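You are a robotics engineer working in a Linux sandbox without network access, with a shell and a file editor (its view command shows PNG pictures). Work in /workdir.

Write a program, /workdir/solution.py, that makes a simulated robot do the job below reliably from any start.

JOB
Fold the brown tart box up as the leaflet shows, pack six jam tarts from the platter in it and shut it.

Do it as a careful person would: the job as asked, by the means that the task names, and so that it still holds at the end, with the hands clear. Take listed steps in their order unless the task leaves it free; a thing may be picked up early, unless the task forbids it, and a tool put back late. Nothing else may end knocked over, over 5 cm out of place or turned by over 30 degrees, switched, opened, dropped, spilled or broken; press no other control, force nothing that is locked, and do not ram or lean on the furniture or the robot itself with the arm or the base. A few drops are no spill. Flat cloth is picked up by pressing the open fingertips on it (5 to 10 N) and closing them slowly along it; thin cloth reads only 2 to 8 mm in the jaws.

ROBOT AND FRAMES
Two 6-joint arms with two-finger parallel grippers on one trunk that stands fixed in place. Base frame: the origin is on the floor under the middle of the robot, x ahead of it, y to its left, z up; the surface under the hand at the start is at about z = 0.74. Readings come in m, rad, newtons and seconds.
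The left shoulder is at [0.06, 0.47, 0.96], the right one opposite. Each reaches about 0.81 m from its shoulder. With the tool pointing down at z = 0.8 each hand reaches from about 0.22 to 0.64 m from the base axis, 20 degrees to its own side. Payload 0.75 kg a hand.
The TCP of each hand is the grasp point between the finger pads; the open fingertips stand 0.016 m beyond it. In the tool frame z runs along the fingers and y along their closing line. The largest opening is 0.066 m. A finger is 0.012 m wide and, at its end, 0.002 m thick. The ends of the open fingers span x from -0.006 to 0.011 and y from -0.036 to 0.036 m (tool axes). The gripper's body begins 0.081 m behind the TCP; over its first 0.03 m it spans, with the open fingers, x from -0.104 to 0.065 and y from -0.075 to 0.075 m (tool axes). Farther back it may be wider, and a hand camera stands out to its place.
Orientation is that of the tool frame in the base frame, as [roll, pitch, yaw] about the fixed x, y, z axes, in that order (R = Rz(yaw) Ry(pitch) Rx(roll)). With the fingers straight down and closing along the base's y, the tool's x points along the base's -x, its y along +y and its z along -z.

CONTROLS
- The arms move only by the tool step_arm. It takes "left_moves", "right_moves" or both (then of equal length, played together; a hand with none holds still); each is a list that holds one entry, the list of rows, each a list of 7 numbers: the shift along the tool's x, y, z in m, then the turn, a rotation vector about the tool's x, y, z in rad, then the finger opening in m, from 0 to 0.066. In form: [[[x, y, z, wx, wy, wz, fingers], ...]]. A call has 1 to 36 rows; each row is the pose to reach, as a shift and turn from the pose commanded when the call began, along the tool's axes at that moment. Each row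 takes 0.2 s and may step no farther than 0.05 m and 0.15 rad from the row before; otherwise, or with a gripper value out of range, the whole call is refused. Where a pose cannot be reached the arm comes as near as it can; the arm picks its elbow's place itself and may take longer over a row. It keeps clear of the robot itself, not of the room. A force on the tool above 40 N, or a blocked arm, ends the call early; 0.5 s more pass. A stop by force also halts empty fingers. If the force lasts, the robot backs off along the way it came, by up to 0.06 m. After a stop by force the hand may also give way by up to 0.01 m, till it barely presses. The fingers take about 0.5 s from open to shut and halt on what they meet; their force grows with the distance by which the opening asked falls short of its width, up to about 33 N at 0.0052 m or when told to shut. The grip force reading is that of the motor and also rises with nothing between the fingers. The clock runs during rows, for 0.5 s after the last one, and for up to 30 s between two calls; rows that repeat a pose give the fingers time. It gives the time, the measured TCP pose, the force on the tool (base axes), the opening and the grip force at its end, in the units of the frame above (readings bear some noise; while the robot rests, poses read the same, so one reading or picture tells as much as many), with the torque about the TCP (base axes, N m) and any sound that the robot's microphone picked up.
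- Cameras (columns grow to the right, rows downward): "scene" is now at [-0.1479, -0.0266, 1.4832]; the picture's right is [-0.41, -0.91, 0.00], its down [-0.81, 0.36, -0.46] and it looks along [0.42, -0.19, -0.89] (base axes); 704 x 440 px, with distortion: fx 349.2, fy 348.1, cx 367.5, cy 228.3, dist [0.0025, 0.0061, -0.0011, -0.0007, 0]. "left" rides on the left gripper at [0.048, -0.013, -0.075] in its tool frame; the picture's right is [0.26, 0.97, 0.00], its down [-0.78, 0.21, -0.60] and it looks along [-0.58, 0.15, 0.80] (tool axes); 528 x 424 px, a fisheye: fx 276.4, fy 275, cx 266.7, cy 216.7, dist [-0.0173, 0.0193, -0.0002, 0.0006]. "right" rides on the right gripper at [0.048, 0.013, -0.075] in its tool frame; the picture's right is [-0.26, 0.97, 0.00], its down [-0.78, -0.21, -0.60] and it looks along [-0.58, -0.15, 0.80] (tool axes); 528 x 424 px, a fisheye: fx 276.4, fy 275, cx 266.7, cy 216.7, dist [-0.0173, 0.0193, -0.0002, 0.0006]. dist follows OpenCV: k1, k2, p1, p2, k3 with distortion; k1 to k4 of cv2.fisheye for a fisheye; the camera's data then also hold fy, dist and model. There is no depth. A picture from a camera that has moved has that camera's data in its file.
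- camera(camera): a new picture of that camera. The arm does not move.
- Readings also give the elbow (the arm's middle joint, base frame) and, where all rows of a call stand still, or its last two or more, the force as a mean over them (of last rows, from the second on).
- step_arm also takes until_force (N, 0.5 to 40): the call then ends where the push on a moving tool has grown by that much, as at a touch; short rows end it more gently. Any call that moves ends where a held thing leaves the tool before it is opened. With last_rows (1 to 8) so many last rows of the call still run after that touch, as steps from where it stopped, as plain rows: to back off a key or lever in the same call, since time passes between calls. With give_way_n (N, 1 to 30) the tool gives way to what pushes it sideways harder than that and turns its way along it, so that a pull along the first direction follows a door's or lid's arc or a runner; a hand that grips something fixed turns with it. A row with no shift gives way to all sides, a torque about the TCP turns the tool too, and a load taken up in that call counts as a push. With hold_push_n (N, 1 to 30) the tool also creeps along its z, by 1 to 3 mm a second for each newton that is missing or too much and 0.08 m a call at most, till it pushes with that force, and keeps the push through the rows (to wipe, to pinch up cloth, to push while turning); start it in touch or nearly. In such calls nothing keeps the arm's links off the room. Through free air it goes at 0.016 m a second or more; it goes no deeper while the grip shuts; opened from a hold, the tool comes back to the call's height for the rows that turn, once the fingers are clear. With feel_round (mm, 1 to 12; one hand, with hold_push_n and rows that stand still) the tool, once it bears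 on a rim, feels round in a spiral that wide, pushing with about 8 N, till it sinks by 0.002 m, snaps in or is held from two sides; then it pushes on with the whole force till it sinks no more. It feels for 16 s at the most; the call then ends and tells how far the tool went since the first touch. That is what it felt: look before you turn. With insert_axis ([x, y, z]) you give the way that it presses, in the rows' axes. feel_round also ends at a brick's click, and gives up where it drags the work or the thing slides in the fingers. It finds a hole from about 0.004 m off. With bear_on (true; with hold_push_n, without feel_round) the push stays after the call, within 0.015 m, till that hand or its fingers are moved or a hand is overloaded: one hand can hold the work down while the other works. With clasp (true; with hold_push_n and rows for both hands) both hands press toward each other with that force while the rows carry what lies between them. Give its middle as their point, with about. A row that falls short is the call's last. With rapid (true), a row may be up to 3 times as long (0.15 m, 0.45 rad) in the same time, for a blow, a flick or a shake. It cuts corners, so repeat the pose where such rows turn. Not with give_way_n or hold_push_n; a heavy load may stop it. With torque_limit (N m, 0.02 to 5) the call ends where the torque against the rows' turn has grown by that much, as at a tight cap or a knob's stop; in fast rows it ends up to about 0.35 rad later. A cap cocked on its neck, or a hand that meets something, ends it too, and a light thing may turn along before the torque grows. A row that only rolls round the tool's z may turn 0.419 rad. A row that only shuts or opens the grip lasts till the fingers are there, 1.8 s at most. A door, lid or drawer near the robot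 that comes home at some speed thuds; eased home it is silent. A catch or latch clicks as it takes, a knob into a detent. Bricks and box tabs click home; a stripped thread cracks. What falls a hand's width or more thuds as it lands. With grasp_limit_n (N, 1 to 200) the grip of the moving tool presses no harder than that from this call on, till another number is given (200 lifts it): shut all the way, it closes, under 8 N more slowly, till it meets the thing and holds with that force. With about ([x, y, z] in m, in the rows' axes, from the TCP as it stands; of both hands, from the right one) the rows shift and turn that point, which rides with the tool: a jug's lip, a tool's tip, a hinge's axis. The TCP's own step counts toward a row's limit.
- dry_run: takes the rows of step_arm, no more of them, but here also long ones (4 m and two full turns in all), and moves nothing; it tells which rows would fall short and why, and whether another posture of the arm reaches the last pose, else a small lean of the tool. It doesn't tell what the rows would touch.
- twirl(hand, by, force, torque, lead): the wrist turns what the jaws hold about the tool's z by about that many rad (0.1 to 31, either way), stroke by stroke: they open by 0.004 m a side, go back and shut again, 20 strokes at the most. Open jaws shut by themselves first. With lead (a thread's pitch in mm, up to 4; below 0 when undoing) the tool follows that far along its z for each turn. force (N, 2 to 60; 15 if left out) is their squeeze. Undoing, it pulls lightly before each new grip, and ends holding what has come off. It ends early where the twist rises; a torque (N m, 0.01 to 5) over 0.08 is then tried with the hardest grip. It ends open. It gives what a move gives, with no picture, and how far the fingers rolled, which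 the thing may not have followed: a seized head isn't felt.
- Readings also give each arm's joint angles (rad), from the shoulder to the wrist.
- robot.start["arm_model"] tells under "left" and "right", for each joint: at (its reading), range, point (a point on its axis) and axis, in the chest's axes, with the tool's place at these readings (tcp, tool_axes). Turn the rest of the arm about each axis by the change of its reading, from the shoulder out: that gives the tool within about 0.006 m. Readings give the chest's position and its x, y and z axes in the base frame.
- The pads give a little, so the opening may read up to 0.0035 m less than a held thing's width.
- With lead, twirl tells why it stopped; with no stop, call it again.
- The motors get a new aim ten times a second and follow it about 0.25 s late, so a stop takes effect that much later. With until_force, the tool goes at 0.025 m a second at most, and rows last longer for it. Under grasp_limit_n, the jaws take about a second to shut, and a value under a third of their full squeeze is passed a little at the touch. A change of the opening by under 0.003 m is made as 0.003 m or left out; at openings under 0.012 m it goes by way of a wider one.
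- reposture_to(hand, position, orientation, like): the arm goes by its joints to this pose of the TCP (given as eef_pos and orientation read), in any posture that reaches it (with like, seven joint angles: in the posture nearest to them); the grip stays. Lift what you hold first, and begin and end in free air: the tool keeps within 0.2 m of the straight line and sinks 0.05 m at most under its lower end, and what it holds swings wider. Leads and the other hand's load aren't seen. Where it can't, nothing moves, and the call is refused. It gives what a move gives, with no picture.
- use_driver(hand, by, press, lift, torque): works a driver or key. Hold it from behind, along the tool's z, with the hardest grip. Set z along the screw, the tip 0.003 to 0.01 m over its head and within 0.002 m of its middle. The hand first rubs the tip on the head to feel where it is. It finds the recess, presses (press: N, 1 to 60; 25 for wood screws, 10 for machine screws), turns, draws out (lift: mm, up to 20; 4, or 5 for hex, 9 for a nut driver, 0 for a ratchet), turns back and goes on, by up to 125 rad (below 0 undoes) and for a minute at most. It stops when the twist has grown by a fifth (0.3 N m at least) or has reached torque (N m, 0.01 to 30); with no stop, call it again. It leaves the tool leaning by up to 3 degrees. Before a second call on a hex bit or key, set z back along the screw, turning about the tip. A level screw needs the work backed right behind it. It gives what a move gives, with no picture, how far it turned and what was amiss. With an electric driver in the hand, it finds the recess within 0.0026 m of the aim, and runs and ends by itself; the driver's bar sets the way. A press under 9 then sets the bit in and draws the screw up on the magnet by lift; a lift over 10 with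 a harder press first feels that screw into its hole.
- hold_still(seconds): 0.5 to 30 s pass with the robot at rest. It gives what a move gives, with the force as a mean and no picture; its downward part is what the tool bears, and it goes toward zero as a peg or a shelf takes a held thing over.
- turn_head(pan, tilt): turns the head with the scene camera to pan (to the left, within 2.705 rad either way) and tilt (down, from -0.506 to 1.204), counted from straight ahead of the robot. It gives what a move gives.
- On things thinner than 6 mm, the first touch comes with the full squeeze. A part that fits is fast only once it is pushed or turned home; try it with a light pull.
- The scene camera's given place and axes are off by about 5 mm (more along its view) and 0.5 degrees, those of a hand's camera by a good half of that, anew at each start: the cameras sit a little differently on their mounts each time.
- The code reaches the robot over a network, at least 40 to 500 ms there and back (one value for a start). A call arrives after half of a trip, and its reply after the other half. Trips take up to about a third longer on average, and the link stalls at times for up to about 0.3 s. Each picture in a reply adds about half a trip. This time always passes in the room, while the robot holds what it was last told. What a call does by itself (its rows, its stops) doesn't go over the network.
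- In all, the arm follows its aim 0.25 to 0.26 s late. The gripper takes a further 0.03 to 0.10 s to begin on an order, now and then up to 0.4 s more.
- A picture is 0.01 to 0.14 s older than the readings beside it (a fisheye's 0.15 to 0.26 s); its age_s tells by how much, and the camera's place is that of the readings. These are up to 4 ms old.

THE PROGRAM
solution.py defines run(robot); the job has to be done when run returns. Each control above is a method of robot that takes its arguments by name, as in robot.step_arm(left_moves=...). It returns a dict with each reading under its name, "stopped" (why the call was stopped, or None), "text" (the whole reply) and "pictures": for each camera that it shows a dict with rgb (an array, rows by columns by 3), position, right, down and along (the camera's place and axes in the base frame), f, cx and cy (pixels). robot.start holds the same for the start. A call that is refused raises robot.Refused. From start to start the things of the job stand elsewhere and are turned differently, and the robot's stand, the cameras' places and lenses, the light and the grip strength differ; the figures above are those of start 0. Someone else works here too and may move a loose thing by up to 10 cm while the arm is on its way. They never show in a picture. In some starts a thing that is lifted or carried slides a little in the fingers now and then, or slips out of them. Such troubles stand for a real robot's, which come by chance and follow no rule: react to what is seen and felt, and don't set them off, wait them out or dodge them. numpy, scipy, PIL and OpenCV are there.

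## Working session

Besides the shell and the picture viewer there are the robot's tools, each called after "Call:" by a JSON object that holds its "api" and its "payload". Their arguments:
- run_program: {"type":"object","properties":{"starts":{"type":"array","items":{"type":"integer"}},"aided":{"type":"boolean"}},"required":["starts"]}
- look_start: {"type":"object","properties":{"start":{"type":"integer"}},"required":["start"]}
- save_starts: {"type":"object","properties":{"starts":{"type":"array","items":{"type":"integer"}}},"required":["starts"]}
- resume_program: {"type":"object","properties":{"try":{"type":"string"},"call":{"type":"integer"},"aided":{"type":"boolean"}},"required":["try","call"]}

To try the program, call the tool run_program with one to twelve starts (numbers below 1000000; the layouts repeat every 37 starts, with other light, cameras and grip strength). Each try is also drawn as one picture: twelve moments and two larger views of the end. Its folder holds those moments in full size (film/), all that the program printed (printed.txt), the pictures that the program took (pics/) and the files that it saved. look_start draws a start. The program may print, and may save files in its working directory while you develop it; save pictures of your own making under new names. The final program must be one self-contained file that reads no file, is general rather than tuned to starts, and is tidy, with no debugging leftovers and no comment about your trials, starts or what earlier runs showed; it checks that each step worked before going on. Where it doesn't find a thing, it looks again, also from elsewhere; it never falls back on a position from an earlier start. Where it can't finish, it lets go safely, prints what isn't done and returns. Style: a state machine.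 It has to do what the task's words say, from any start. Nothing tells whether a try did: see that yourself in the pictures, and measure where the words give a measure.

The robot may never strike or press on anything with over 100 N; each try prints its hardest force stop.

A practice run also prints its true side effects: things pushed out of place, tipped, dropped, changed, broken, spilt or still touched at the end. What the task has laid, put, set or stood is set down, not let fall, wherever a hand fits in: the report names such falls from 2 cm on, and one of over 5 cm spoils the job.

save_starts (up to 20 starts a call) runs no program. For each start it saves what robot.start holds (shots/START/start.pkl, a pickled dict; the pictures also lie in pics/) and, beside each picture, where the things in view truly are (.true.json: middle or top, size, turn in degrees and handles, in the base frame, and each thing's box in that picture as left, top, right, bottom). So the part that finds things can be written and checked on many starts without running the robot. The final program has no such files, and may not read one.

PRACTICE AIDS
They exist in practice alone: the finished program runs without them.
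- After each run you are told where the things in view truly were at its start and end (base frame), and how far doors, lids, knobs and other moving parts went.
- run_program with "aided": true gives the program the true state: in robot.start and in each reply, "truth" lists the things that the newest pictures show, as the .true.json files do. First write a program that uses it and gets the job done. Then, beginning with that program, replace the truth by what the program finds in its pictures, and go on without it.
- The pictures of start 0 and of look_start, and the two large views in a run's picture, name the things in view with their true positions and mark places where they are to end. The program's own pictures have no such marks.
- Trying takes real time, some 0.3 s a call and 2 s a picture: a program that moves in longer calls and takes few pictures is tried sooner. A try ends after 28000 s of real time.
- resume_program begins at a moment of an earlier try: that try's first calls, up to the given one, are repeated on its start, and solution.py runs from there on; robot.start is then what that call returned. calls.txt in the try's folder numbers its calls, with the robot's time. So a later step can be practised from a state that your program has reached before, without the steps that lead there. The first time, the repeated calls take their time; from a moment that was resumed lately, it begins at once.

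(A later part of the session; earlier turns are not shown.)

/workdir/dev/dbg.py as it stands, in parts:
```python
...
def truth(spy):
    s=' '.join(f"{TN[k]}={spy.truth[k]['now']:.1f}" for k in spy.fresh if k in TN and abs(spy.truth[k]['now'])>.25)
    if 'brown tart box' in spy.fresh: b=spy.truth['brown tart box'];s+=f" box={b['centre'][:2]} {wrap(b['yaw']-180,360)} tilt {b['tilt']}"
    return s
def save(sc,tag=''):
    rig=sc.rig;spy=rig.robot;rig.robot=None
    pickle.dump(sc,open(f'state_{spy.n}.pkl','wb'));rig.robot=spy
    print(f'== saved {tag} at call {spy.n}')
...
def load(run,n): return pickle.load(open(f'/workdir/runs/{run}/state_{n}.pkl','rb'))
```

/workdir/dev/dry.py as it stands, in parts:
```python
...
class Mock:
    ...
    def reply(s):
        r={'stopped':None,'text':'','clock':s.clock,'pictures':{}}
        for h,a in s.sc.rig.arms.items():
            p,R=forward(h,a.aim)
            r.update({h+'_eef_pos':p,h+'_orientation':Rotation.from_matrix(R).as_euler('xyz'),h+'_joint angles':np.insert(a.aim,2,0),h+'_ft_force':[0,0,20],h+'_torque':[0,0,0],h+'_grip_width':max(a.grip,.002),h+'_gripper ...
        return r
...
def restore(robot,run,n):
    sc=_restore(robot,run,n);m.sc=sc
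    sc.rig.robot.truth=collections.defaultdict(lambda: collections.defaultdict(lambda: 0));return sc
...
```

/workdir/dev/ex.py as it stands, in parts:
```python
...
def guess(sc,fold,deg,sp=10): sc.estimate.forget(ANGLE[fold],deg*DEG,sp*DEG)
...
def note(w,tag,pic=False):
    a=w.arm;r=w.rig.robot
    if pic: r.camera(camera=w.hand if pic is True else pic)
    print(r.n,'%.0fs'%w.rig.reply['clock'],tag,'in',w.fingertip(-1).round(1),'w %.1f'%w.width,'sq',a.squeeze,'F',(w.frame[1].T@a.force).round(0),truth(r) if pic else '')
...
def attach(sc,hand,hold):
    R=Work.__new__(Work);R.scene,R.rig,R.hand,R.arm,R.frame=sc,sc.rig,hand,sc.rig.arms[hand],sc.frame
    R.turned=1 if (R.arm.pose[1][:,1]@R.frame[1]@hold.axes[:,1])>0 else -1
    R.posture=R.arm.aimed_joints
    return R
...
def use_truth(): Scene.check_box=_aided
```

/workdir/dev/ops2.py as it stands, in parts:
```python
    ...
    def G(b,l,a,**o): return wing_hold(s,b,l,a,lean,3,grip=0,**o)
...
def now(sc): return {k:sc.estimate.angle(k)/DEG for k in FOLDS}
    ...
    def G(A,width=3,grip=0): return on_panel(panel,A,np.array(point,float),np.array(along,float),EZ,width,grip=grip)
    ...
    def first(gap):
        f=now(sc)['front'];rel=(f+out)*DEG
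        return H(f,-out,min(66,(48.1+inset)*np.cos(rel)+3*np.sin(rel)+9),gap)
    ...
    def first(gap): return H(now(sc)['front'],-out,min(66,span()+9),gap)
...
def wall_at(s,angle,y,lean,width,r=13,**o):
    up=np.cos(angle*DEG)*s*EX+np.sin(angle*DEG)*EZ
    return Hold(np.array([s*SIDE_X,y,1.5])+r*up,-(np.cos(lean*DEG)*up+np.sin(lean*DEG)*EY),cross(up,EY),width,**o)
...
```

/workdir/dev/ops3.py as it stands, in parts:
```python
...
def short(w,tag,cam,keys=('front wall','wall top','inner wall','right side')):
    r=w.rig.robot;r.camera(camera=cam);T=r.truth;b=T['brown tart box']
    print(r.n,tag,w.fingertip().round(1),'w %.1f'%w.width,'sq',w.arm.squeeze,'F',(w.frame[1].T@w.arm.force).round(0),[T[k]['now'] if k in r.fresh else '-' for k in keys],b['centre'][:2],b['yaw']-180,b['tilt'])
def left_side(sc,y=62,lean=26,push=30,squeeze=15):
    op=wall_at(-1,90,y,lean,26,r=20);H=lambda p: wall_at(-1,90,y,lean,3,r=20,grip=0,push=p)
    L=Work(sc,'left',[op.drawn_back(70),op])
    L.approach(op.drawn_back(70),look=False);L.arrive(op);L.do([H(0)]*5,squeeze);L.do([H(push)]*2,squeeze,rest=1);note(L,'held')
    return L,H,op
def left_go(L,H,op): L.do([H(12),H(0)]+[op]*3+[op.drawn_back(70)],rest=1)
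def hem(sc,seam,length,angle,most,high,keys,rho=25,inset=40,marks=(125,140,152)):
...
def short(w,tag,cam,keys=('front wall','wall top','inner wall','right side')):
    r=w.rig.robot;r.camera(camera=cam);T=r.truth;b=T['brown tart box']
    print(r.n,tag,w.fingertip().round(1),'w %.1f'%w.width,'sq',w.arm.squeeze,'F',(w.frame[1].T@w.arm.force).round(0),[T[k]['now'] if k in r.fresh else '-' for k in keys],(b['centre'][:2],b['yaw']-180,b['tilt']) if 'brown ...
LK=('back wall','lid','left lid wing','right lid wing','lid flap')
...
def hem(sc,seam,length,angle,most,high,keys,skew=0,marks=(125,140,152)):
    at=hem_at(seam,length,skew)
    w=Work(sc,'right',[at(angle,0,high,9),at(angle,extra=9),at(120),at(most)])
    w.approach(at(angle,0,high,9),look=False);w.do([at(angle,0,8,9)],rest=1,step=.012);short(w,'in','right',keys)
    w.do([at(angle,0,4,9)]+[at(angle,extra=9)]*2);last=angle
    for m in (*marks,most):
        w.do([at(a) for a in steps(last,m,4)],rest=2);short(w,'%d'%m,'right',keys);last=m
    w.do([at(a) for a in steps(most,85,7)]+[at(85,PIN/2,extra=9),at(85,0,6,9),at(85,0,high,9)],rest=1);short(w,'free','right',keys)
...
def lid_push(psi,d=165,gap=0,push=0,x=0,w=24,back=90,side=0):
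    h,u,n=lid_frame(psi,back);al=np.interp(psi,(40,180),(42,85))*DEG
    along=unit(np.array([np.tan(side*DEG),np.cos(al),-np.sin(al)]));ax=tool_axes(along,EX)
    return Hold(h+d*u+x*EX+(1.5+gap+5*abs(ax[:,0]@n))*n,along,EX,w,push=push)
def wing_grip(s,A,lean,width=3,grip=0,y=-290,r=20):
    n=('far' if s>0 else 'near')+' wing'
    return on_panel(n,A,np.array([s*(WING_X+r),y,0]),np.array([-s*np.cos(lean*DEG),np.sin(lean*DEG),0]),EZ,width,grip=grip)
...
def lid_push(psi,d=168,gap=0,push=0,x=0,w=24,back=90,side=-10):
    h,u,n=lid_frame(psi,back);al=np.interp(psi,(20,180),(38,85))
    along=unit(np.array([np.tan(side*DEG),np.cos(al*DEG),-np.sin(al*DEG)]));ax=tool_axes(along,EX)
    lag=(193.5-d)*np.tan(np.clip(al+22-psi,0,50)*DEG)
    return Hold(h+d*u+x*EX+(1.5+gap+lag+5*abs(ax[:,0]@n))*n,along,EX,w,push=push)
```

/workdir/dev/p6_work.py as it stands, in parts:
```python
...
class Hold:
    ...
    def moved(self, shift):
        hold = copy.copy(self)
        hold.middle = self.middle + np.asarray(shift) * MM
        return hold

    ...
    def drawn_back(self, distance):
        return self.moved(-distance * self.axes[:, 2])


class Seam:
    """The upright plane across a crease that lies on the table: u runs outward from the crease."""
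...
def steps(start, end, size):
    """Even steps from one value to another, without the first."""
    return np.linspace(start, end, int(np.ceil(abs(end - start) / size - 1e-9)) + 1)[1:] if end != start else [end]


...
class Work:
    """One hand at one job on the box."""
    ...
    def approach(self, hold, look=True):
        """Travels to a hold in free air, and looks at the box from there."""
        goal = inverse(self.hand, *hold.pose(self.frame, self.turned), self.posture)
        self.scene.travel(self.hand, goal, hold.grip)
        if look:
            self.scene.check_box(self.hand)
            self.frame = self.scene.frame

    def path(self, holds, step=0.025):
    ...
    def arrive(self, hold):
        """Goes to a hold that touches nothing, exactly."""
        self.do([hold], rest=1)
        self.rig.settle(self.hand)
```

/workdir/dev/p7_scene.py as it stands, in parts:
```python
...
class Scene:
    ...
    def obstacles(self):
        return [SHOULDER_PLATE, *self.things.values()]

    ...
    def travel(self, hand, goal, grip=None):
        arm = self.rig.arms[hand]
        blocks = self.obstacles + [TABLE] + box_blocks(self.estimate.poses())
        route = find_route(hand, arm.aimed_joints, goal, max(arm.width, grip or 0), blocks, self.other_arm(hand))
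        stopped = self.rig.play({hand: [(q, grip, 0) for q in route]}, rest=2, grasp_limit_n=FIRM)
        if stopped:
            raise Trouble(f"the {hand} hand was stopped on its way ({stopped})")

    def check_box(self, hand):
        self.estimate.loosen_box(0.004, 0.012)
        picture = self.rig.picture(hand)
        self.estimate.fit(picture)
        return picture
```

Call:
{"api": "resume_program", "payload": {"try": "121_start3", "call": 471, "aided": true}}

```text
start 3: the program ran to its end; ended at 759 s after 33 calls; force stops 0; side effects: tart box front is still touched; picture: runs/124_start3/film.png
truly, at the start (base frame, m): brown tart box middle [0.439, -0.214, 0.742], turned 173.0 degrees; jam tart middle [0.573, 0.11, 0.761], turned 18.0 degrees; brown tart box inside top [0.438, -0.215, 0.743], turned 173.0 degrees; jam tart middle [0.577, 0.196, 0.761], turned 42.0 degrees; jam tart middle [0.566, 0.018, 0.761], turned 32.0 degrees; jam tart middle [0.491, 0.204, 0.761], turned 78.0 degrees; jam tart middle [0.486, 0.11, 0.761], turned 1.0 degrees; jam tart middle [0.483, 0.027, 0.761], turned 43.0 degrees; brown tart box front wall middle [0.454, -0.091, 0.742], turned to -0.1 degrees (shut 90.0, open 0.0); brown tart box right front ear middle [0.338, -0.074, 0.742], turned to 0.0 degrees (shut 90.0, open 0.0); brown tart box wall top middle [0.458, -0.067, 0.742], turned to -0.0 degrees (shut 90.0, open 0.0); brown tart box right side middle [0.321, -0.198, 0.742], turned to 0.0 degrees (shut 90.0, open 0.0); brown tart box inner wall middle [0.461, -0.042, 0.742], turned to -0.0 degrees (shut 90.0, open 0.0); brown tart box left front ear middle [0.572, -0.104, 0.742], turned to 0.0 degrees (shut 90.0, open 0.0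); brown tart box left side middle [0.556, -0.229, 0.742], turned to 0.0 degrees (shut 90.0, open 0.0); platter middle [0.529, 0.111, 0.745], turned -3.0 degrees
truly, at the end (base frame, m): brown tart box middle [0.311, 0.171, 0.745], turned -151.0 degrees; brown tart box inside top [0.312, 0.17, 0.747], turned -151.0 degrees; jam tart middle [0.58, 0.2, 0.761], turned 41.0 degrees; jam tart middle [0.493, 0.209, 0.761], turned 77.0 degrees; jam tart middle [0.487, 0.116, 0.761], turned 1.0 degrees; jam tart middle [0.483, 0.037, 0.761], turned 30.0 degrees; brown tart box lid middle [0.407, -0.011, 0.839], turned to 6.7 degrees (shut 90.0, open 0.0); brown tart box lid flap middle [0.432, -0.063, 0.917], turned to 91.2 degrees (shut 90.0, open 0.0); brown tart box left lid wing middle [0.484, 0.042, 0.856], turned to 83.2 degrees (shut 90.0, open 0.0); brown tart box right lid wing middle [0.318, -0.049, 0.848], turned to 78.2 degrees (shut 90.0, open 0.0); brown tart box back wall middle [0.368, 0.067, 0.759], turned to 36.7 degrees (shut 90.0, open 0.0); brown tart box left back ear middle [0.421, 0.119, 0.77], turned to 89.2 degrees (shut 90.0, open 0.0); brown tart box right back ear middle [0.294, 0.05, 0.765], turned to 91.1 degrees (shut 90.0, open 0.0); platter middle [0.53, 0.117, 0.745], turned -4.0 degrees; brown tart box left side middle [0.395, 0.217, 0.771], turned to 89.2 degrees (shut 90.0, open 0.0); brown tart box right side middle [0.226, 0.124, 0.763], turned to 89.2 degrees (shut 90.0, open 0.0)
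truly, parts that move: brown tart box front wall turns from 90 (shut) to 0 (open) degrees: -0.1 at the start, -0.1 to 90.6 on the way, 90.6 at the end; brown tart box right front ear turns from 90 (shut) to 0 (open) degrees: 0 at the start, 0 to 90.8 on the way, 90.1 at the end; brown tart box wall top turns from 90 (shut) to 0 (open) degrees: -0 at the start, -0 to 90.7 on the way, 90.2 at the end; brown tart box right side turns from 90 (shut) to 0 (open) degrees: 0 at the start, 0 to 89.2 on the way, 89.2 at the end; brown tart box inner wall turns from 90 (shut) to 0 (open) degrees: -0 at the start, -0 to 88.9 on the way, 88.9 at the end; brown tart box left front ear turns from 90 (shut) to 0 (open) degrees: 0 at the start, 0 to 0 on the way, 0 at the end; brown tart box left side turns from 90 (shut) to 0 (open) degrees: 0 at the start, 0 to 89.3 on the way, 89.2 at the end; brown tart box right back ear turns from 90 (shut) to 0 (open) degrees: 89.9 at the start, 89.9 to 112.4 on the way, 91.1 at the end
478 728s stop in [-10.5 108.6  20.8] w 23.0 sq 0.0 F [-5.  4.  2.] 
[   0.   -363.98   25.69]
482 90 [   0.  -107.2  212.7] w 23.8 sq 0.1 F [-3. -2. -1.] ['-', 3.8, 83.2, 78.3, 91.3] ([0.41, -0.192], -3.0, 21)
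484 125 [  7.6 -15.  190. ] w 24.0 sq 0.1 F [-1. -6.  6.] [42.1, 0.9, '-', '-', '-'] ([0.41, -0.163], -359.0, 65)
== saved  at call 484
top=90.5 front=90.6 back=42.1 inner=88.5 near front ear=90.8 far back ear=88.8 near back ear=89.9 lid=0.9 box=[0.41, -0.162] 1.0 tilt 65
488 140 [ 14.8   5.9 153.6] w 23.8 sq 0.1 F [ -2. -12.   2.] [75.0, 4.3, '-', '-', '-'] ([0.423, -0.094], -359.0, 27)
490 160 [31.8 15.7 99.8] w 23.5 sq 0.0 F [ -0. -21.   2.] [90.6, 16.4, '-', '-', '-'] ([0.434, -0.077], -358.0, 13)
492 168 [37.4 17.  76. ] w 23.5 sq 0.0 F [  0. -22.   2.] [91.5, 23.9, '-', '-', '-'] ([0.438, -0.075], -358.0, 10)
== saved  at call 492
top=90.2 back=91.5 front=90.6 inner=88.9 far back ear=112.4 near front ear=90.1 near back ear=112.4 lid=23.9 box=[0.438, -0.075] 2.0 tilt 10
495 174 0 [-3.6 69.2 63.4] w 23.8 sq 0.1 F [-3. -3.  1.] [36.7, 6.7, 83.2, 78.2, 91.2] ([0.311, 0.171], -331.0, 2)
497 180 0 [ 0.7 67.3 45.6] w 23.8 sq 0.1 F [-3. -3.  1.] [36.7, 6.7, 83.2, 78.2, 91.2] ([0.311, 0.171], -331.0, 2)
499 180 20 [-1.3 63.6 36.6] w 23.8 sq 0.0 F [0. 0. 1.] [36.7, 6.7, 83.2, 78.2, 91.2] ([0.311, 0.171], -331.0, 2)
501 180 32 [-3.6 59.5 30. ] w 23.8 sq 0.0 F [ 0. -1.  1.] [36.7, 6.7, 83.2, 78.2, 91.2] ([0.311, 0.171], -331.0, 2)
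== saved  at call 501
503 free [  0.4  67.  138.2] w 23.8 sq 0.1 F [ 0.  1. -2.] [36.7, 6.7, 83.2, 78.2, 91.2] ([0.311, 0.171], -331.0, 2)
lid=6.7 flap=91.2 far wing=83.2 near wing=78.2 back=36.7 far back ear=89.2 near back ear=91.1 box=[0.311, 0.171] 29.0 tilt 2
```

```bash
cd /workdir; cat > solution.py <<'E'
import sys;sys.path.insert(0,'/workdir/dev')
from ops3 import *
def run(robot):
    sc=restore(robot,'121_start3',471);r=sc.rig.robot;e=sc.estimate;use_truth();guess(sc,'back',17,3)
    L,H,op=left_side(sc,y=68,lean=38)
    b=15;first=lid_push(b).moved((0,-50,0))
    w=Work(sc,'right',[first.drawn_back(50),first]+[lid_push(p) for p in (b,60,90,110)])
    w.approach(first.drawn_back(50),look=False);w.do([first,lid_push(b)]);last=b
    P=lambda a,**o: lid_push(a,d=np.interp(a,(125,160),(168,150)),**o)
    for m in (90,125,140,160,168):
        w.do([P(p) for p in steps(last,m,5)],rest=1);short(w,str(m),'scene',LK);last=m
        if m in(125,168): save(sc);r.camera(camera='left');print(truth(r))
        if m==125: left_go(L,H,op);L.do([op.drawn_back(70).moved((-20,70,0))],rest=1)
    for m,p in ((174,0),(180,0),(180,20),(180,32)):
        w.do([P(a,push=p) for a in steps(last,m,2)],rest=2);short(w,'%d %d'%(m,p),'scene',LK);last=m
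    save(sc)
    w.do([P(180,gap=g) for g in (3,10,40,90)],rest=3);short(w,'free','scene',LK);r.camera(camera='left');print(truth(r))
E
python dev/dry.py 2>&1 | tail -3
```

```text
501 free [ -0.   48.4 136.8] w 24.0 sq 0 F [ 0.  0. 20.] ['-', '-', '-', '-', '-'] 

DRY OK, 35 s
```

Call:
{"api": "resume_program", "payload": {"try": "121_start3", "call": 471, "aided": true}}

```text
start 3: the program ran to its end; ended at 763 s after 35 calls; force stops 0; side effects: none; picture: runs/125_start3/film.png
truly, at the start (base frame, m): brown tart box middle [0.439, -0.214, 0.742], turned 173.0 degrees; jam tart middle [0.573, 0.11, 0.761], turned 18.0 degrees; brown tart box inside top [0.438, -0.215, 0.743], turned 173.0 degrees; jam tart middle [0.577, 0.196, 0.761], turned 42.0 degrees; jam tart middle [0.566, 0.018, 0.761], turned 32.0 degrees; jam tart middle [0.491, 0.204, 0.761], turned 78.0 degrees; jam tart middle [0.486, 0.11, 0.761], turned 1.0 degrees; jam tart middle [0.483, 0.027, 0.761], turned 43.0 degrees; brown tart box front wall middle [0.454, -0.091, 0.742], turned to -0.1 degrees (shut 90.0, open 0.0); brown tart box right front ear middle [0.338, -0.074, 0.742], turned to 0.0 degrees (shut 90.0, open 0.0); brown tart box wall top middle [0.458, -0.067, 0.742], turned to -0.0 degrees (shut 90.0, open 0.0); brown tart box right side middle [0.321, -0.198, 0.742], turned to 0.0 degrees (shut 90.0, open 0.0); brown tart box inner wall middle [0.461, -0.042, 0.742], turned to -0.0 degrees (shut 90.0, open 0.0); brown tart box left front ear middle [0.572, -0.104, 0.742], turned to 0.0 degrees (shut 90.0, open 0.0); brown tart box left side middle [0.556, -0.229, 0.742], turned to 0.0 degrees (shut 90.0, open 0.0); platter middle [0.529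, 0.111, 0.745], turned -3.0 degrees
truly, at the end (base frame, m): brown tart box middle [0.296, 0.169, 0.741], turned -165.0 degrees; jam tart middle [0.574, 0.114, 0.761], turned 17.0 degrees; brown tart box inside top [0.296, 0.167, 0.743], turned -165.0 degrees; jam tart middle [0.579, 0.2, 0.761], turned 41.0 degrees; jam tart middle [0.565, 0.023, 0.761], turned 31.0 degrees; jam tart middle [0.487, 0.116, 0.761], turned 1.0 degrees; jam tart middle [0.483, 0.033, 0.761], turned 43.0 degrees; brown tart box lid flap middle [0.377, -0.125, 0.863], turned to 91.6 degrees (shut 90.0, open 0.0); brown tart box right back ear middle [0.252, 0.055, 0.763], turned to 89.8 degrees (shut 90.0, open 0.0); brown tart box back wall middle [0.328, 0.052, 0.752], turned to 28.0 degrees (shut 90.0, open 0.0); brown tart box right lid wing middle [0.263, -0.07, 0.821], turned to 78.1 degrees (shut 90.0, open 0.0); brown tart box lid middle [0.356, -0.049, 0.805], turned to -1.6 degrees (shut 90.0, open 0.0); brown tart box left back ear middle [0.392, 0.093, 0.763], turned to 88.9 degrees (shut 90.0, open 0.0); brown tart box left lid wing middle [0.446, -0.02, 0.821], turned to 83.2 degrees (shut 90.0, open 0.0); brown tart box right side middle [0.203, 0.143, 0.763], turned to 89.3 degrees (shut 90.0, open 0.0); brown tart box left side middle [0.389, 0.194, 0.763], turned to 89.3 degrees (shut 90.0, open 0.0)
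truly, parts that move: brown tart box front wall turns from 90 (shut) to 0 (open) degrees: -0.1 at the start, -0.1 to 90.6 on the way, 89.3 at the end; brown tart box right front ear turns from 90 (shut) to 0 (open) degrees: 0 at the start, 0 to 90 on the way, 89.5 at the end; brown tart box wall top turns from 90 (shut) to 0 (open) degrees: -0 at the start, -0 to 90.7 on the way, 90.2 at the end; brown tart box right side turns from 90 (shut) to 0 (open) degrees: 0 at the start, 0 to 89.3 on the way, 89.3 at the end; brown tart box inner wall turns from 90 (shut) to 0 (open) degrees: -0 at the start, -0 to 88.9 on the way, 88.9 at the end; brown tart box left front ear turns from 90 (shut) to 0 (open) degrees: 0 at the start, 0 to 0 on the way, 0 at the end; brown tart box left side turns from 90 (shut) to 0 (open) degrees: 0 at the start, 0 to 89.3 on the way, 89.3 at the end; brown tart box right back ear turns from 90 (shut) to 0 (open) degrees: 89.9 at the start, 89.8 to 89.9 on the way, 89.8 at the end
479 730s held in [-118.1   70.5    6.7] w 0.0 sq 0.5 F [ 1. -3. 22.] 
483 90 [   0.1 -107.6  212.7] w 23.8 sq 0.0 F [-4. -1.  0.] [55.5, 3.8, 83.2, 78.2, '-'] ([0.358, -0.206], -346.0, 29)
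485 125 [  2.8  -9.6 187.1] w 23.8 sq 0.1 F [-1. -3.  2.] [85.4, 1.3, '-', '-', '-'] ([0.377, -0.173], -328.0, 52)
== saved  at call 485
back=85.4 top=90.2 front=89.3 inner=88.9 near front ear=89.5 far back ear=89.2 near back ear=89.8 lid=1.3 box=[0.377, -0.173] 32.0 tilt 52
490 140 [ -0.1  19.5 150.7] w 23.8 sq 0.0 F [-2. -3.  0.] [57.8, 2.9, 83.2, '-', 87.8] ([0.303, 0.029], -339.0, 0)
492 160 [ 1.8 38.3 98.9] w 23.8 sq 0.1 F [-3. -3.  1.] [49.6, 1.8, 83.2, 78.1, 91.7] ([0.3, 0.083], -341.0, 0)
494 168 [ 1.7 44.2 78. ] w 23.8 sq 0.0 F [-2. -3.  1.] [41.7, 0.5, 83.2, 78.1, 93.0] ([0.298, 0.12], -343.0, 0)
== saved  at call 494
near back ear=89.8 back=41.7 flap=93.0 lid=0.5 near wing=78.1 far back ear=88.9 near side=89.3 far wing=83.2 box=[0.298, 0.12] 17.0 tilt 0
497 174 0 [ 1.3 47.5 61.8] w 23.8 sq 0.0 F [-2. -3.  1.] [36.5, -0.2, 83.2, 78.1, 93.6] ([0.298, 0.142], -343.0, 0)
499 180 0 [ 2.3 48.2 46.3] w 23.8 sq 0.1 F [-3. -4.  1.] [32.2, -0.9, 83.2, 78.1, 93.8] ([0.297, 0.159], -344.0, 0)
501 180 20 [ 0.5 44.5 38.6] w 23.8 sq 0.2 F [-0. -0.  2.] [30.0, -1.3, 83.2, 78.1, 93.7] ([0.297, 0.164], -344.0, 0)
503 180 32 [-3.  41.5 30.5] w 23.8 sq 0.0 F [0. 0. 2.] [28.0, -1.6, 83.2, 78.1, 93.6] ([0.296, 0.168], -345.0, 0)
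== saved  at call 503
505 free [  0.4  47.7 139.2] w 23.8 sq 0.1 F [ 0.  0. -2.] [28.0, -1.6, 83.2, 78.1, 91.6] ([0.296, 0.169], -345.0, 0)
flap=91.6 near back ear=89.8 back=28.0 near wing=78.1 lid=-1.6 far back ear=88.9 far wing=83.2 near side=89.3 box=[0.296, 0.169] 15.0 tilt 0
```

```bash
cd /workdir; sed -i 's/L,H,op=left_side(sc,y=68,lean=38)/L,H,op=left_side(sc,y=58,lean=26);assert L.width>1;save(sc)/' solution.py; python dev/dry.py 2>&1 | tail -1
```

```text
DRY OK, 35 s
```

Call:
{"api": "resume_program", "payload": {"try": "121_start3", "call": 471, "aided": true}}

```text
start 3: the program crashed; ended at 752 s after 22 calls; force stops 1, the hardest at 40 N; side effects: tart box lid is still touched; picture: runs/126_start3/film.png
truly, at the start (base frame, m): brown tart box middle [0.439, -0.214, 0.742], turned 173.0 degrees; jam tart middle [0.573, 0.11, 0.761], turned 18.0 degrees; brown tart box inside top [0.438, -0.215, 0.743], turned 173.0 degrees; jam tart middle [0.577, 0.196, 0.761], turned 42.0 degrees; jam tart middle [0.566, 0.018, 0.761], turned 32.0 degrees; jam tart middle [0.491, 0.204, 0.761], turned 78.0 degrees; jam tart middle [0.486, 0.11, 0.761], turned 1.0 degrees; jam tart middle [0.483, 0.027, 0.761], turned 43.0 degrees; brown tart box front wall middle [0.454, -0.091, 0.742], turned to -0.1 degrees (shut 90.0, open 0.0); brown tart box right front ear middle [0.338, -0.074, 0.742], turned to 0.0 degrees (shut 90.0, open 0.0); brown tart box wall top middle [0.458, -0.067, 0.742], turned to -0.0 degrees (shut 90.0, open 0.0); brown tart box right side middle [0.321, -0.198, 0.742], turned to 0.0 degrees (shut 90.0, open 0.0); brown tart box inner wall middle [0.461, -0.042, 0.742], turned to -0.0 degrees (shut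 90.0, open 0.0); brown tart box left front ear middle [0.572, -0.104, 0.742], turned to 0.0 degrees (shut 90.0, open 0.0); brown tart box left side middle [0.556, -0.229, 0.742], turned to 0.0 degrees (shut 90.0, open 0.0); platter middle [0.529, 0.111, 0.745], turned -3.0 degrees
truly, at the end (base frame, m): brown tart box middle [0.424, -0.122, 0.741], turned -180.0 degrees; jam tart middle [0.574, 0.114, 0.761], turned 17.0 degrees; jam tart middle [0.565, 0.023, 0.761], turned 31.0 degrees; jam tart middle [0.493, 0.209, 0.761], turned 77.0 degrees; jam tart middle [0.487, 0.116, 0.761], turned 1.0 degrees; brown tart box lid middle [0.424, -0.153, 0.851], turned to 45.2 degrees (shut 90.0, open 0.0); brown tart box lid flap middle [0.423, -0.071, 0.905], turned to 91.1 degrees (shut 90.0, open 0.0); brown tart box left lid wing middle [0.517, -0.139, 0.841], turned to 84.2 degrees (shut 90.0, open 0.0); brown tart box right lid wing middle [0.323, -0.141, 0.843], turned to 58.4 degrees (shut 90.0, open 0.0); brown tart box wall top middle [0.423, -0.023, 0.785], turned to 80.3 degrees (shut 90.0, open 0.0); brown tart box back wall middle [0.424, -0.223, 0.763], turned to 91.1 degrees (shut 90.0, open 0.0); brown tart box right side middle [0.326, -0.122, 0.763], turned to 88.2 degrees (shut 90.0, open 0.0); brown tart box inner wall middle [0.423, -0.027, 0.765], turned to 98.6 degrees (shut 90.0, open 0.0); brown tart box front wall middle [0.423, -0.02, 0.763], turned to 89.4 degrees (shut 90.0, open 0.0); brown tart box left side middle [0.521, -0.121, 0.763], turned to 89.0 degrees (shut 90.0, open 0.0); brown tart box right back ear middle [0.351, -0.215, 0.764], turned to 102.2 degrees (shut 90.0, open 0.0)
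truly, parts that move: brown tart box front wall turns from 90 (shut) to 0 (open) degrees: -0.1 at the start, -0.1 to 89.4 on the way, 89.4 at the end; brown tart box right front ear turns from 90 (shut) to 0 (open) degrees: 0 at the start, 0 to 90 on the way, 90 at the end; brown tart box wall top turns from 90 (shut) to 0 (open) degrees: -0 at the start, -0 to 90.7 on the way, 80.3 at the end; brown tart box right side turns from 90 (shut) to 0 (open) degrees: 0 at the start, 0 to 89.2 on the way, 88.2 at the end; brown tart box inner wall turns from 90 (shut) to 0 (open) degrees: -0 at the start, -0 to 98.6 on the way, 98.6 at the end; brown tart box left front ear turns from 90 (shut) to 0 (open) degrees: 0 at the start, 0 to 0 on the way, 0 at the end; brown tart box left side turns from 90 (shut) to 0 (open) degrees: 0 at the start, 0 to 89.3 on the way, 89 at the end; brown tart box right back ear turns from 90 (shut) to 0 (open) degrees: 89.9 at the start, 89.9 to 102.2 on the way, 102.2 at the end
479 730s held in [-96.6  60.1  17.2] w 2.2 sq 17.4 F [-1.  1. 17.] 
== saved  at call 479
483 90 [   0.5 -108.1  213.1] w 23.8 sq 0.0 F [-3. -3. -0.] ['-', 8.0, 83.2, '-', 91.3] ([0.401, -0.194], -5.0, 0)
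485 125 [  4.7 -13.4 190.7] w 23.0 sq 0.0 F [-5. -8.  7.] ['-', 30.6, 83.2, '-', 91.3] ([0.404, -0.191], -3.0, 0)
== saved  at call 485
near front ear=89.5 flap=91.3 near side=89.2 lid=30.7 inner=88.4 top=90.7 front=89.3 far wing=83.2 box=[0.404, -0.191] -3.0 tilt 0
490 140 [  2.9  20.2 154.4] w 23.8 sq 0.1 F [-3. -3.  4.] ['-', 43.8, 83.6, 68.7, 91.3] ([0.406, -0.177], 0.0, 0)
492 160 [ 13.2  45.3 127. ] w 23.2 sq 0.0 F [-3. -5. 24.] [90.8, 44.6, 84.3, 64.2, 91.2] ([0.419, -0.131], -360.0, 0)
   ! 493 step_arm ['stopped in row 3 (right hand): the force on the tool passed its limit at 40 N (the readings are from after the stop); the commanded pose is now the measured one']
Traceback (most recent call last):
  File "solution.py", line 11, in run
    w.do([P(p) for p in steps(last,m,5)],rest=1);short(w,str(m),'scene',LK);last=m
    ~~~~^^^^^^^^^^^^^^^^^^^^^^^^^^^^^^^^^^^^^^^^
  File "/workdir/dev/p6_work.py", line 140, in do
    raise Trouble(f"the {self.hand} hand was stopped ({stopped})")
lib.Trouble: the right hand was stopped (stopped in row 3 (right hand): the force on the tool passed its limit at 40 N (the readings are from after the stop); the commanded pose is now the measured one)
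```

```bash
cd /workdir/runs/126_start3/pics; ls | tail -12; python - <<'E'
import cv2,glob
fs=sorted(glob.glob('*.png'))[-5:]
print(fs)
a=[cv2.imread(f) for f in fs]
import numpy as np
out=[]
for f,i in zip(fs,a):
    if 'scene' in f: i=cv2.resize(i[110:300,300:540],None,fx=2.2,fy=2.2,interpolation=cv2.INTER_CUBIC)
    c=np.zeros((424,528,3),np.uint8);c[:i.shape[0],:i.shape[1]]=i[:424,:528];out.append(c)
cv2.imwrite('/tmp/m.png',np.vstack([np.hstack(out[1:3]),np.hstack(out[3:5])]))
E
```

```text
541_left.json
541_left.png
553_scene.json
553_scene.png
555_scene.json
555_scene.png
556_left.json
556_left.png
560_scene.json
560_scene.png
562_scene.json
562_scene.png
['553_scene.png', '555_scene.png', '556_left.png', '560_scene.png', '562_scene.png']
```

View /tmp/m.png

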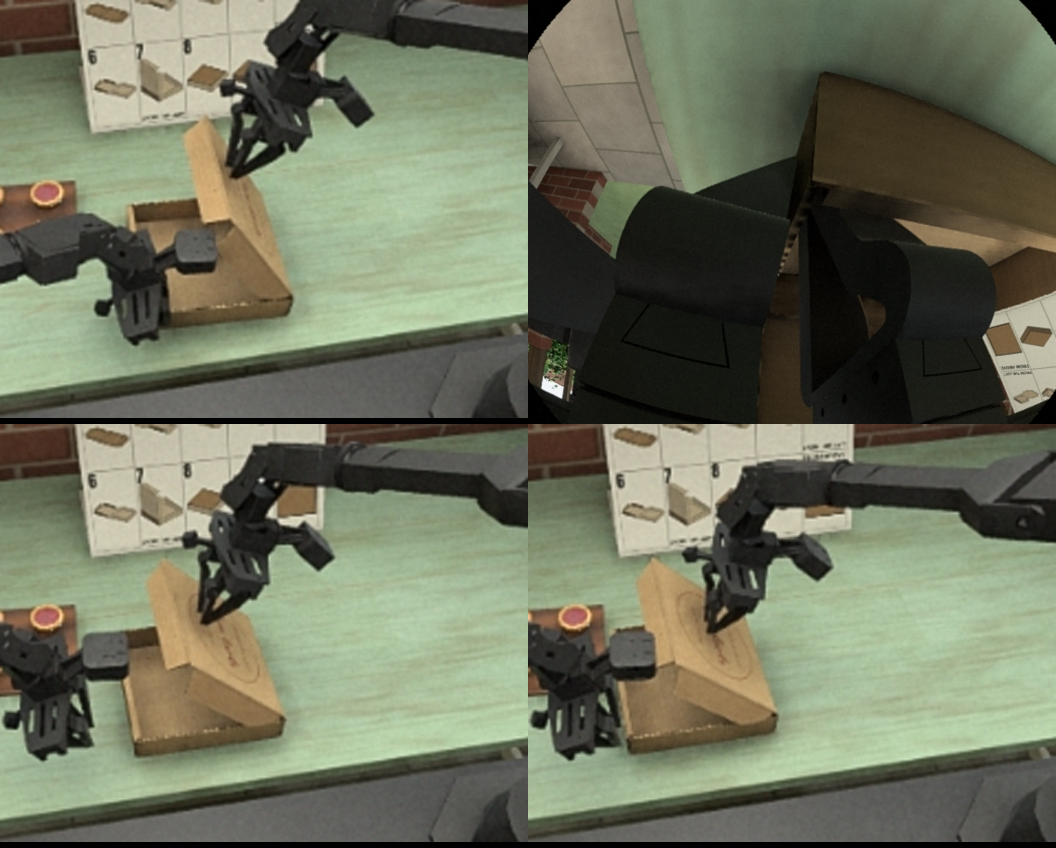

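```bash
cd /workdir; cat >> dev/ops3.py <<'E'
def left_side(sc,y=58,lean=26,push=30,squeeze=15,ways=(1,-1)):
    op=wall_at(-1,90,y,lean,26,r=20);H=lambda p: wall_at(-1,90,y,lean,3,r=20,grip=0,push=p)
    L=Work(sc,'left',[op.drawn_back(70),op],ways)
    L.approach(op.drawn_back(70),look=False);L.arrive(op);L.do([H(0)]*5,squeeze);assert L.width>1;L.do([H(push)]*2,squeeze,rest=1);note(L,'held %d'%L.turned)
    return L,H,op
E
cat > /tmp/a.py <<'E'
from ops3 import *
sc=load('126_start3',479);op=wall_at(-1,90,58,26,26,r=20)
print(attach(sc,'left',op).turned)
why('left',[op.drawn_back(70),op],sc.frame,sc.obstacles[:1])
E
cd dev; python - < /tmp/a.py
```

```text
-1
left 1 reach 0.560 q4 0.81..0.85 margin [1.97 0.22 0.68 2.7  1.34 0.7 ] gaps [56.35] 
left 1 reach 0.560 q4 -0.85..-0.81 margin [1.97 0.22 0.68 0.26 0.98 2.23] gaps [56.35] 
left -1 reach 0.566 q4 0.84..0.87 margin [1.96 0.2  0.63 2.71 1.32 2.26] gaps [56.34] 
left -1 reach 0.566 q4 -0.87..-0.84 margin [1.96 0.2  0.63 0.24 0.96 0.68] gaps [56.34] 
```

```bash
cd /workdir; cat > solution.py <<'E'
import sys;sys.path.insert(0,'/workdir/dev')
from ops3 import *
def run(robot):
    sc=restore(robot,'120_start3',455);r=sc.rig.robot;e=sc.estimate;use_truth()
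    op=wall_at(-1,90,62,26,26,r=20);H=lambda p: wall_at(-1,90,62,26,3,r=20,grip=0,push=p)
    L=attach(sc,'left',H(0))
    hem(sc,Seam(WING_X,-255,EX),35.5,84,168,90,LK,skew=-20,marks=())
    hem(sc,Seam(-WING_X,-255,-EX),35.5,78,174,90,LK,skew=0,marks=())
    hem(sc,Seam(0,FLAP_Y,-EY),35.3,88,180,90,LK,skew=0,marks=())
    sc.check_box('right');save(sc)
    A=now(sc);G=lambda b,w=3,g=0: wing_grip(1,{**A,'back':b},50,w,g,y=-255)
    w=Work(sc,'right',[G(0,28,28).drawn_back(50)]+[G(b) for b in (0,30,60,80)])
    w.approach(G(0,28,28).drawn_back(50),look=False);w.arrive(G(0,28,28));w.do([G(0)]*4,rest=1);short(w,'grip','right',LK)
    w.do([G(b) for b in steps(0,90,6)],rest=1);short(w,'up','scene',LK)
    w.do([G(b) for b in steps(90,24,7)]+[G(24,28,28)]*3+[G(24,28,28).drawn_back(60)],rest=1);short(w,'free','scene',LK)
    guess(sc,'back',20,5)
    sc.travel('right',HOME['right']);left_go(L,H,op)
    sc.check_box('left')
    L,H,op=left_side(sc,ways=(1,));save(sc)
    b=15;first=lid_push(b).moved((0,-50,0))
    w=Work(sc,'right',[first.drawn_back(50),first]+[lid_push(p) for p in (b,60,90,110)])
    w.approach(first.drawn_back(50),look=False);w.do([first,lid_push(b)]);last=b
    P=lambda a,**o: lid_push(a,d=np.interp(a,(125,160),(168,150)),**o)
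    for m in (90,122,138,160,168):
        w.do([P(p) for p in steps(last,m,5)],rest=1);short(w,str(m),'scene',LK);last=m
        if m in(122,168): save(sc);r.camera(camera='left');print(truth(r))
        if m==122: left_go(L,H,op);L.do([op.drawn_back(70).moved((-20,70,0))],rest=1)
        if w.arm.force[2]>12: return
    for m,p in ((174,0),(180,0),(180,20),(180,32)):
        w.do([P(a,push=p) for a in steps(last,m,2)],rest=2);short(w,'%d %d'%(m,p),'scene',LK);last=m
    save(sc)
    w.do([P(180,gap=g) for g in (3,10,40,90)],rest=3);short(w,'free','scene',LK);r.camera(camera='left');print(truth(r))
E
sed -i "s/h+'_ft_force':\[0,0,20\]/h+'_ft_force':[0,0,0]/" dev/dry.py; python dev/dry.py 2>&1 | tail -4
```

```text
== saved  at call 518
520 free [ -0.   48.4 136.8] w 24.0 sq 0 F [0. 0. 0.] ['-', '-', '-', '-', '-'] 

DRY OK, 116 s
```

Call:
{"api": "resume_program", "payload": {"try": "120_start3", "call": 455, "aided": true}}

```text
start 3: the program ran to its end; ended at 824 s after 76 calls; force stops 0; side effects: tart box lid is still touched; picture: runs/127_start3/film.png
truly, at the start (base frame, m): brown tart box middle [0.439, -0.214, 0.742], turned 173.0 degrees; jam tart middle [0.573, 0.11, 0.761], turned 18.0 degrees; brown tart box inside top [0.438, -0.215, 0.743], turned 173.0 degrees; jam tart middle [0.577, 0.196, 0.761], turned 42.0 degrees; jam tart middle [0.566, 0.018, 0.761], turned 32.0 degrees; jam tart middle [0.491, 0.204, 0.761], turned 78.0 degrees; jam tart middle [0.486, 0.11, 0.761], turned 1.0 degrees; jam tart middle [0.483, 0.027, 0.761], turned 43.0 degrees; brown tart box front wall middle [0.454, -0.091, 0.742], turned to -0.1 degrees (shut 90.0, open 0.0); brown tart box right front ear middle [0.338, -0.074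, 0.742], turned to 0.0 degrees (shut 90.0, open 0.0); brown tart box wall top middle [0.458, -0.067, 0.742], turned to -0.0 degrees (shut 90.0, open 0.0); brown tart box right side middle [0.321, -0.198, 0.742], turned to 0.0 degrees (shut 90.0, open 0.0); brown tart box inner wall middle [0.461, -0.042, 0.742], turned to -0.0 degrees (shut 90.0, open 0.0); brown tart box left front ear middle [0.572, -0.104, 0.742], turned to 0.0 degrees (shut 90.0, open 0.0); brown tart box left side middle [0.556, -0.229, 0.742], turned to 0.0 degrees (shut 90.0, open 0.0); platter middle [0.529, 0.111, 0.745], turned -3.0 degrees
truly, at the end (base frame, m): brown tart box middle [0.403, -0.172, 0.741], turned 175.0 degrees; jam tart middle [0.574, 0.114, 0.761], turned 17.0 degrees; brown tart box inside top [0.403, -0.174, 0.743], turned 175.0 degrees; jam tart middle [0.579, 0.2, 0.761], turned 41.0 degrees; jam tart middle [0.565, 0.023, 0.761], turned 31.0 degrees; jam tart middle [0.493, 0.209, 0.761], turned 77.0 degrees; jam tart middle [0.487, 0.116, 0.761], turned 1.0 degrees; jam tart middle [0.483, 0.033, 0.761], turned 43.0 degrees; brown tart box lid flap middle [0.408, -0.112, 0.875], turned to 98.6 degrees (shut 90.0, open 0.0); brown tart box lid middle [0.401, -0.199, 0.837], turned to 65.0 degrees (shut 90.0, open 0.0); brown tart box right front ear middle [0.342, -0.068, 0.763], turned to 89.5 degrees (shut 90.0, open 0.0); brown tart box left lid wing middle [0.492, -0.195, 0.825], turned to 95.1 degrees (shut 90.0, open 0.0); brown tart box right lid wing middle [0.311, -0.18, 0.825], turned to 92.4 degrees (shut 90.0, open 0.0); brown tart box wall top middle [0.411, -0.074, 0.785], turned to 90.6 degrees (shut 90.0, open 0.0); brown tart box front wall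 middle [0.412, -0.071, 0.763], turned to 89.3 degrees (shut 90.0, open 0.0); brown tart box inner wall middle [0.411, -0.078, 0.763], turned to 88.4 degrees (shut 90.0, open 0.0)
truly, parts that move: brown tart box front wall turns from 90 (shut) to 0 (open) degrees: -0.1 at the start, -0.1 to 89.3 on the way, 89.3 at the end; brown tart box right front ear turns from 90 (shut) to 0 (open) degrees: 0 at the start, 0 to 89.5 on the way, 89.5 at the end; brown tart box wall top turns from 90 (shut) to 0 (open) degrees: -0 at the start, -0 to 90.7 on the way, 90.6 at the end; brown tart box right side turns from 90 (shut) to 0 (open) degrees: 0 at the start, 0 to 89.2 on the way, 89.2 at the end; brown tart box inner wall turns from 90 (shut) to 0 (open) degrees: -0 at the start, -0 to 88.4 on the way, 88.4 at the end; brown tart box left front ear turns from 90 (shut) to 0 (open) degrees: 0 at the start, 0 to 89.5 on the way, 89.5 at the end; brown tart box left side turns from 90 (shut) to 0 (open) degrees: 0 at the start, 0 to 89.3 on the way, 89.3 at the end; brown tart box lid flap turns from 90 (shut) to 0 (open) degrees: 91.3 at the start, 91.3 to 172 on the way, 98.6 at the end
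26.9   98.8] w 60.7 sq 0.1 F [-0.  0. -2.] ['-', -0.4, 95.2, 92.5, 98.8] ([0.404, -0.199], -6.0, 0)
   aided 481 near side=89.1 flap=98.8 inner=88.4 top=90.7 front=89.3 lid=-0.4 far wing=95.2 near wing=92.5 near back ear=89.9 far side=89.3 box=[0.404, -0.199] -6.0 tilt 0
== saved  at call 481
487 grip [  90.  -256.9   20.4] w 2.0 sq 33.0 F [1. 0. 3.] ['-', -0.3, 95.1, '-', 98.8] ([0.402, -0.2], -7.0, 0)
489 up [ 91.  -84.5 155.9] w 1.8 sq 33.2 F [-4. -5.  2.] ['-', 7.7, 93.4, '-', 98.8] ([0.403, -0.199], -6.0, 0)
491 free [  86.8 -259.7  136.5] w 27.8 sq 0.1 F [ 0.  0. -2.] ['-', -1.0, 95.2, '-', 98.8] ([0.402, -0.2], -6.0, 0)
   aided 495 near front ear=89.5 top=90.7 near side=89.1 inner=88.4 front=89.3 far front ear=89.5 near back ear=89.9 flap=98.8 far side=89.3 box=[0.405, -0.197] -6.0 tilt 0
504 790s held 1 in [-94.   59.   18.8] w 2.2 sq 16.0 F [-0. -2. 19.] 
== saved  at call 504
508 90 [   0.1 -107.9  213.1] w 23.8 sq 0.0 F [-3. -2. -1.] ['-', 7.5, 95.2, '-', 98.7] ([0.403, -0.186], -6.0, 0)
510 122 [  2.  -16.8 190.5] w 23.8 sq 0.0 F [-2. -3.  0.] ['-', 27.9, 95.2, '-', 98.7] ([0.403, -0.186], -6.0, 0)
== saved  at call 510
near front ear=89.5 flap=98.7 near side=89.2 lid=28.0 inner=88.4 front=89.3 top=90.7 far wing=95.2 box=[0.403, -0.186] -6.0 tilt 0
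515 138 [  0.6  16.2 156.6] w 23.8 sq 0.0 F [-3. -2.  2.] ['-', 41.5, 95.2, 92.4, 98.7] ([0.404, -0.173], -5.0, 0)
517 160 [ -0.4  39.8 100.3] w 23.8 sq 0.0 F [-2. -2.  2.] ['-', 66.0, 95.2, 92.4, 98.7] ([0.404, -0.173], -5.0, 0)
519 168 [-0.6 46.1 78.5] w 23.8 sq 0.0 F [-3. -3.  1.] ['-', 76.0, 95.2, 92.4, 98.7] ([0.404, -0.173], -5.0, 0)
== saved  at call 519
lid=76.0 flap=98.7 far wing=95.2 top=90.7 near front ear=89.5 inner=88.4 near wing=92.4 front=89.3 box=[0.404, -0.173] -5.0 tilt 0
522 174 0 [-0.4 48.7 63.5] w 23.8 sq 0.1 F [-3. -2.  1.] ['-', 82.8, 95.2, '-', 98.7] ([0.404, -0.173], -5.0, 0)
524 180 0 [ 0.4 50.1 47.5] w 23.8 sq 0.0 F [-3. -3.  1.] ['-', 90.4, 95.2, '-', 98.6] ([0.404, -0.173], -5.0, 0)
526 180 20 [ 0.5 49.3 44.8] w 23.8 sq 0.0 F [ 0. -1.  9.] ['-', 91.5, 95.2, '-', 98.7] ([0.404, -0.174], -5.0, 0)
528 180 32 [ 0.7 49.3 44.6] w 23.2 sq 0.0 F [ 1.  1. 17.] ['-', 91.5, 95.2, '-', 98.8] ([0.404, -0.174], -5.0, 0)
== saved  at call 528
530 free [  0.3  49.4 138.1] w 23.8 sq 0.0 F [ 0.  0. -2.] ['-', 65.0, 95.1, 92.4, 98.6] ([0.403, -0.172], -5.0, 0)
flap=98.6 lid=65.0 near front ear=89.5 far wing=95.1 near wing=92.4 top=90.6 front=89.3 inner=88.4 box=[0.403, -0.172] -5.0 tilt 0
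```

```bash
cd /workdir
cat >> dev/ops3.py <<'E'
def horn(gap=0,depth=8,out=35,w=30,x=-20,side=8):
    closing=rot(-out*DEG*EX)@EY
    along=-(np.cos(side*DEG)*(rot(-out*DEG*EX)@EZ)-np.sin(side*DEG)*EX)
    return Hold((x,93.4-gap-depth*np.tan((out-4)*DEG),46-depth),along,closing,w,finger=-1)
E
cat > solution.py <<'E'
import sys;sys.path.insert(0,'/workdir/dev')
from ops3 import *
def run(robot):
    sc=restore(robot,'120_start3',429);r=sc.rig.robot;e=sc.estimate;use_truth()
    op=wall_at(-1,90,62,26,26,r=20);H=lambda p: wall_at(-1,90,62,26,3,r=20,grip=0,push=p)
    L=attach(sc,'left',H(0))
    hem(sc,Seam(WING_X,-255,EX),35.5,65,168,110,LK,skew=-20,marks=())
    hem(sc,Seam(-WING_X,-255,-EX),35.5,60,174,90,LK,skew=0,marks=())
    guess(sc,'back',0,2);guess(sc,'far wing',93,2);guess(sc,'near wing',93,2);sc.check_box('right');save(sc)
    A=now(sc);G=lambda b,w=3,g=0: wing_grip(1,{**A,'back':b},50,w,g,y=-255)
    w=Work(sc,'right',[G(0,28,28).drawn_back(50)]+[G(b) for b in (0,30,60,80)])
    w.approach(G(0,28,28).drawn_back(50),look=False);w.arrive(G(0,28,28));w.do([G(0)]*4,rest=1)
    w.do([G(b) for b in steps(0,90,6)],rest=1)
    w.do([G(b) for b in steps(90,24,7)]+[G(24,28,28)]*3+[G(24,28,28).drawn_back(60)],rest=1)
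    guess(sc,'back',20,5)
    sc.travel('right',HOME['right']);left_go(L,H,op)
    sc.check_box('left');save(sc)
    L,H,op=left_side(sc,ways=(1,))
    b=15;first=lid_push(b).moved((0,-50,0))
    w=Work(sc,'right',[first.drawn_back(50),first]+[lid_push(p) for p in (b,60,90,110)])
    w.approach(first.drawn_back(50),look=False);w.do([first,lid_push(b)]);last=b
    P=lambda a,**o: lid_push(a,d=np.interp(a,(122,152),(168,135)),**o)
    w.do([P(p) for p in steps(b,122,5)],rest=1);short(w,'122','scene',LK)
    left_go(L,H,op);L.do([op.drawn_back(70).moved((-20,70,0))],rest=1)
    w.do([P(p) for p in steps(122,152,5)],rest=1);guess(sc,'back',90,2);guess(sc,'lid',62,3)
    sc.check_box('left');save(sc)
E
python dev/dry.py 2>&1 | tail -2
```

```text
== saved  at call 464
DRY OK, 87 s
```

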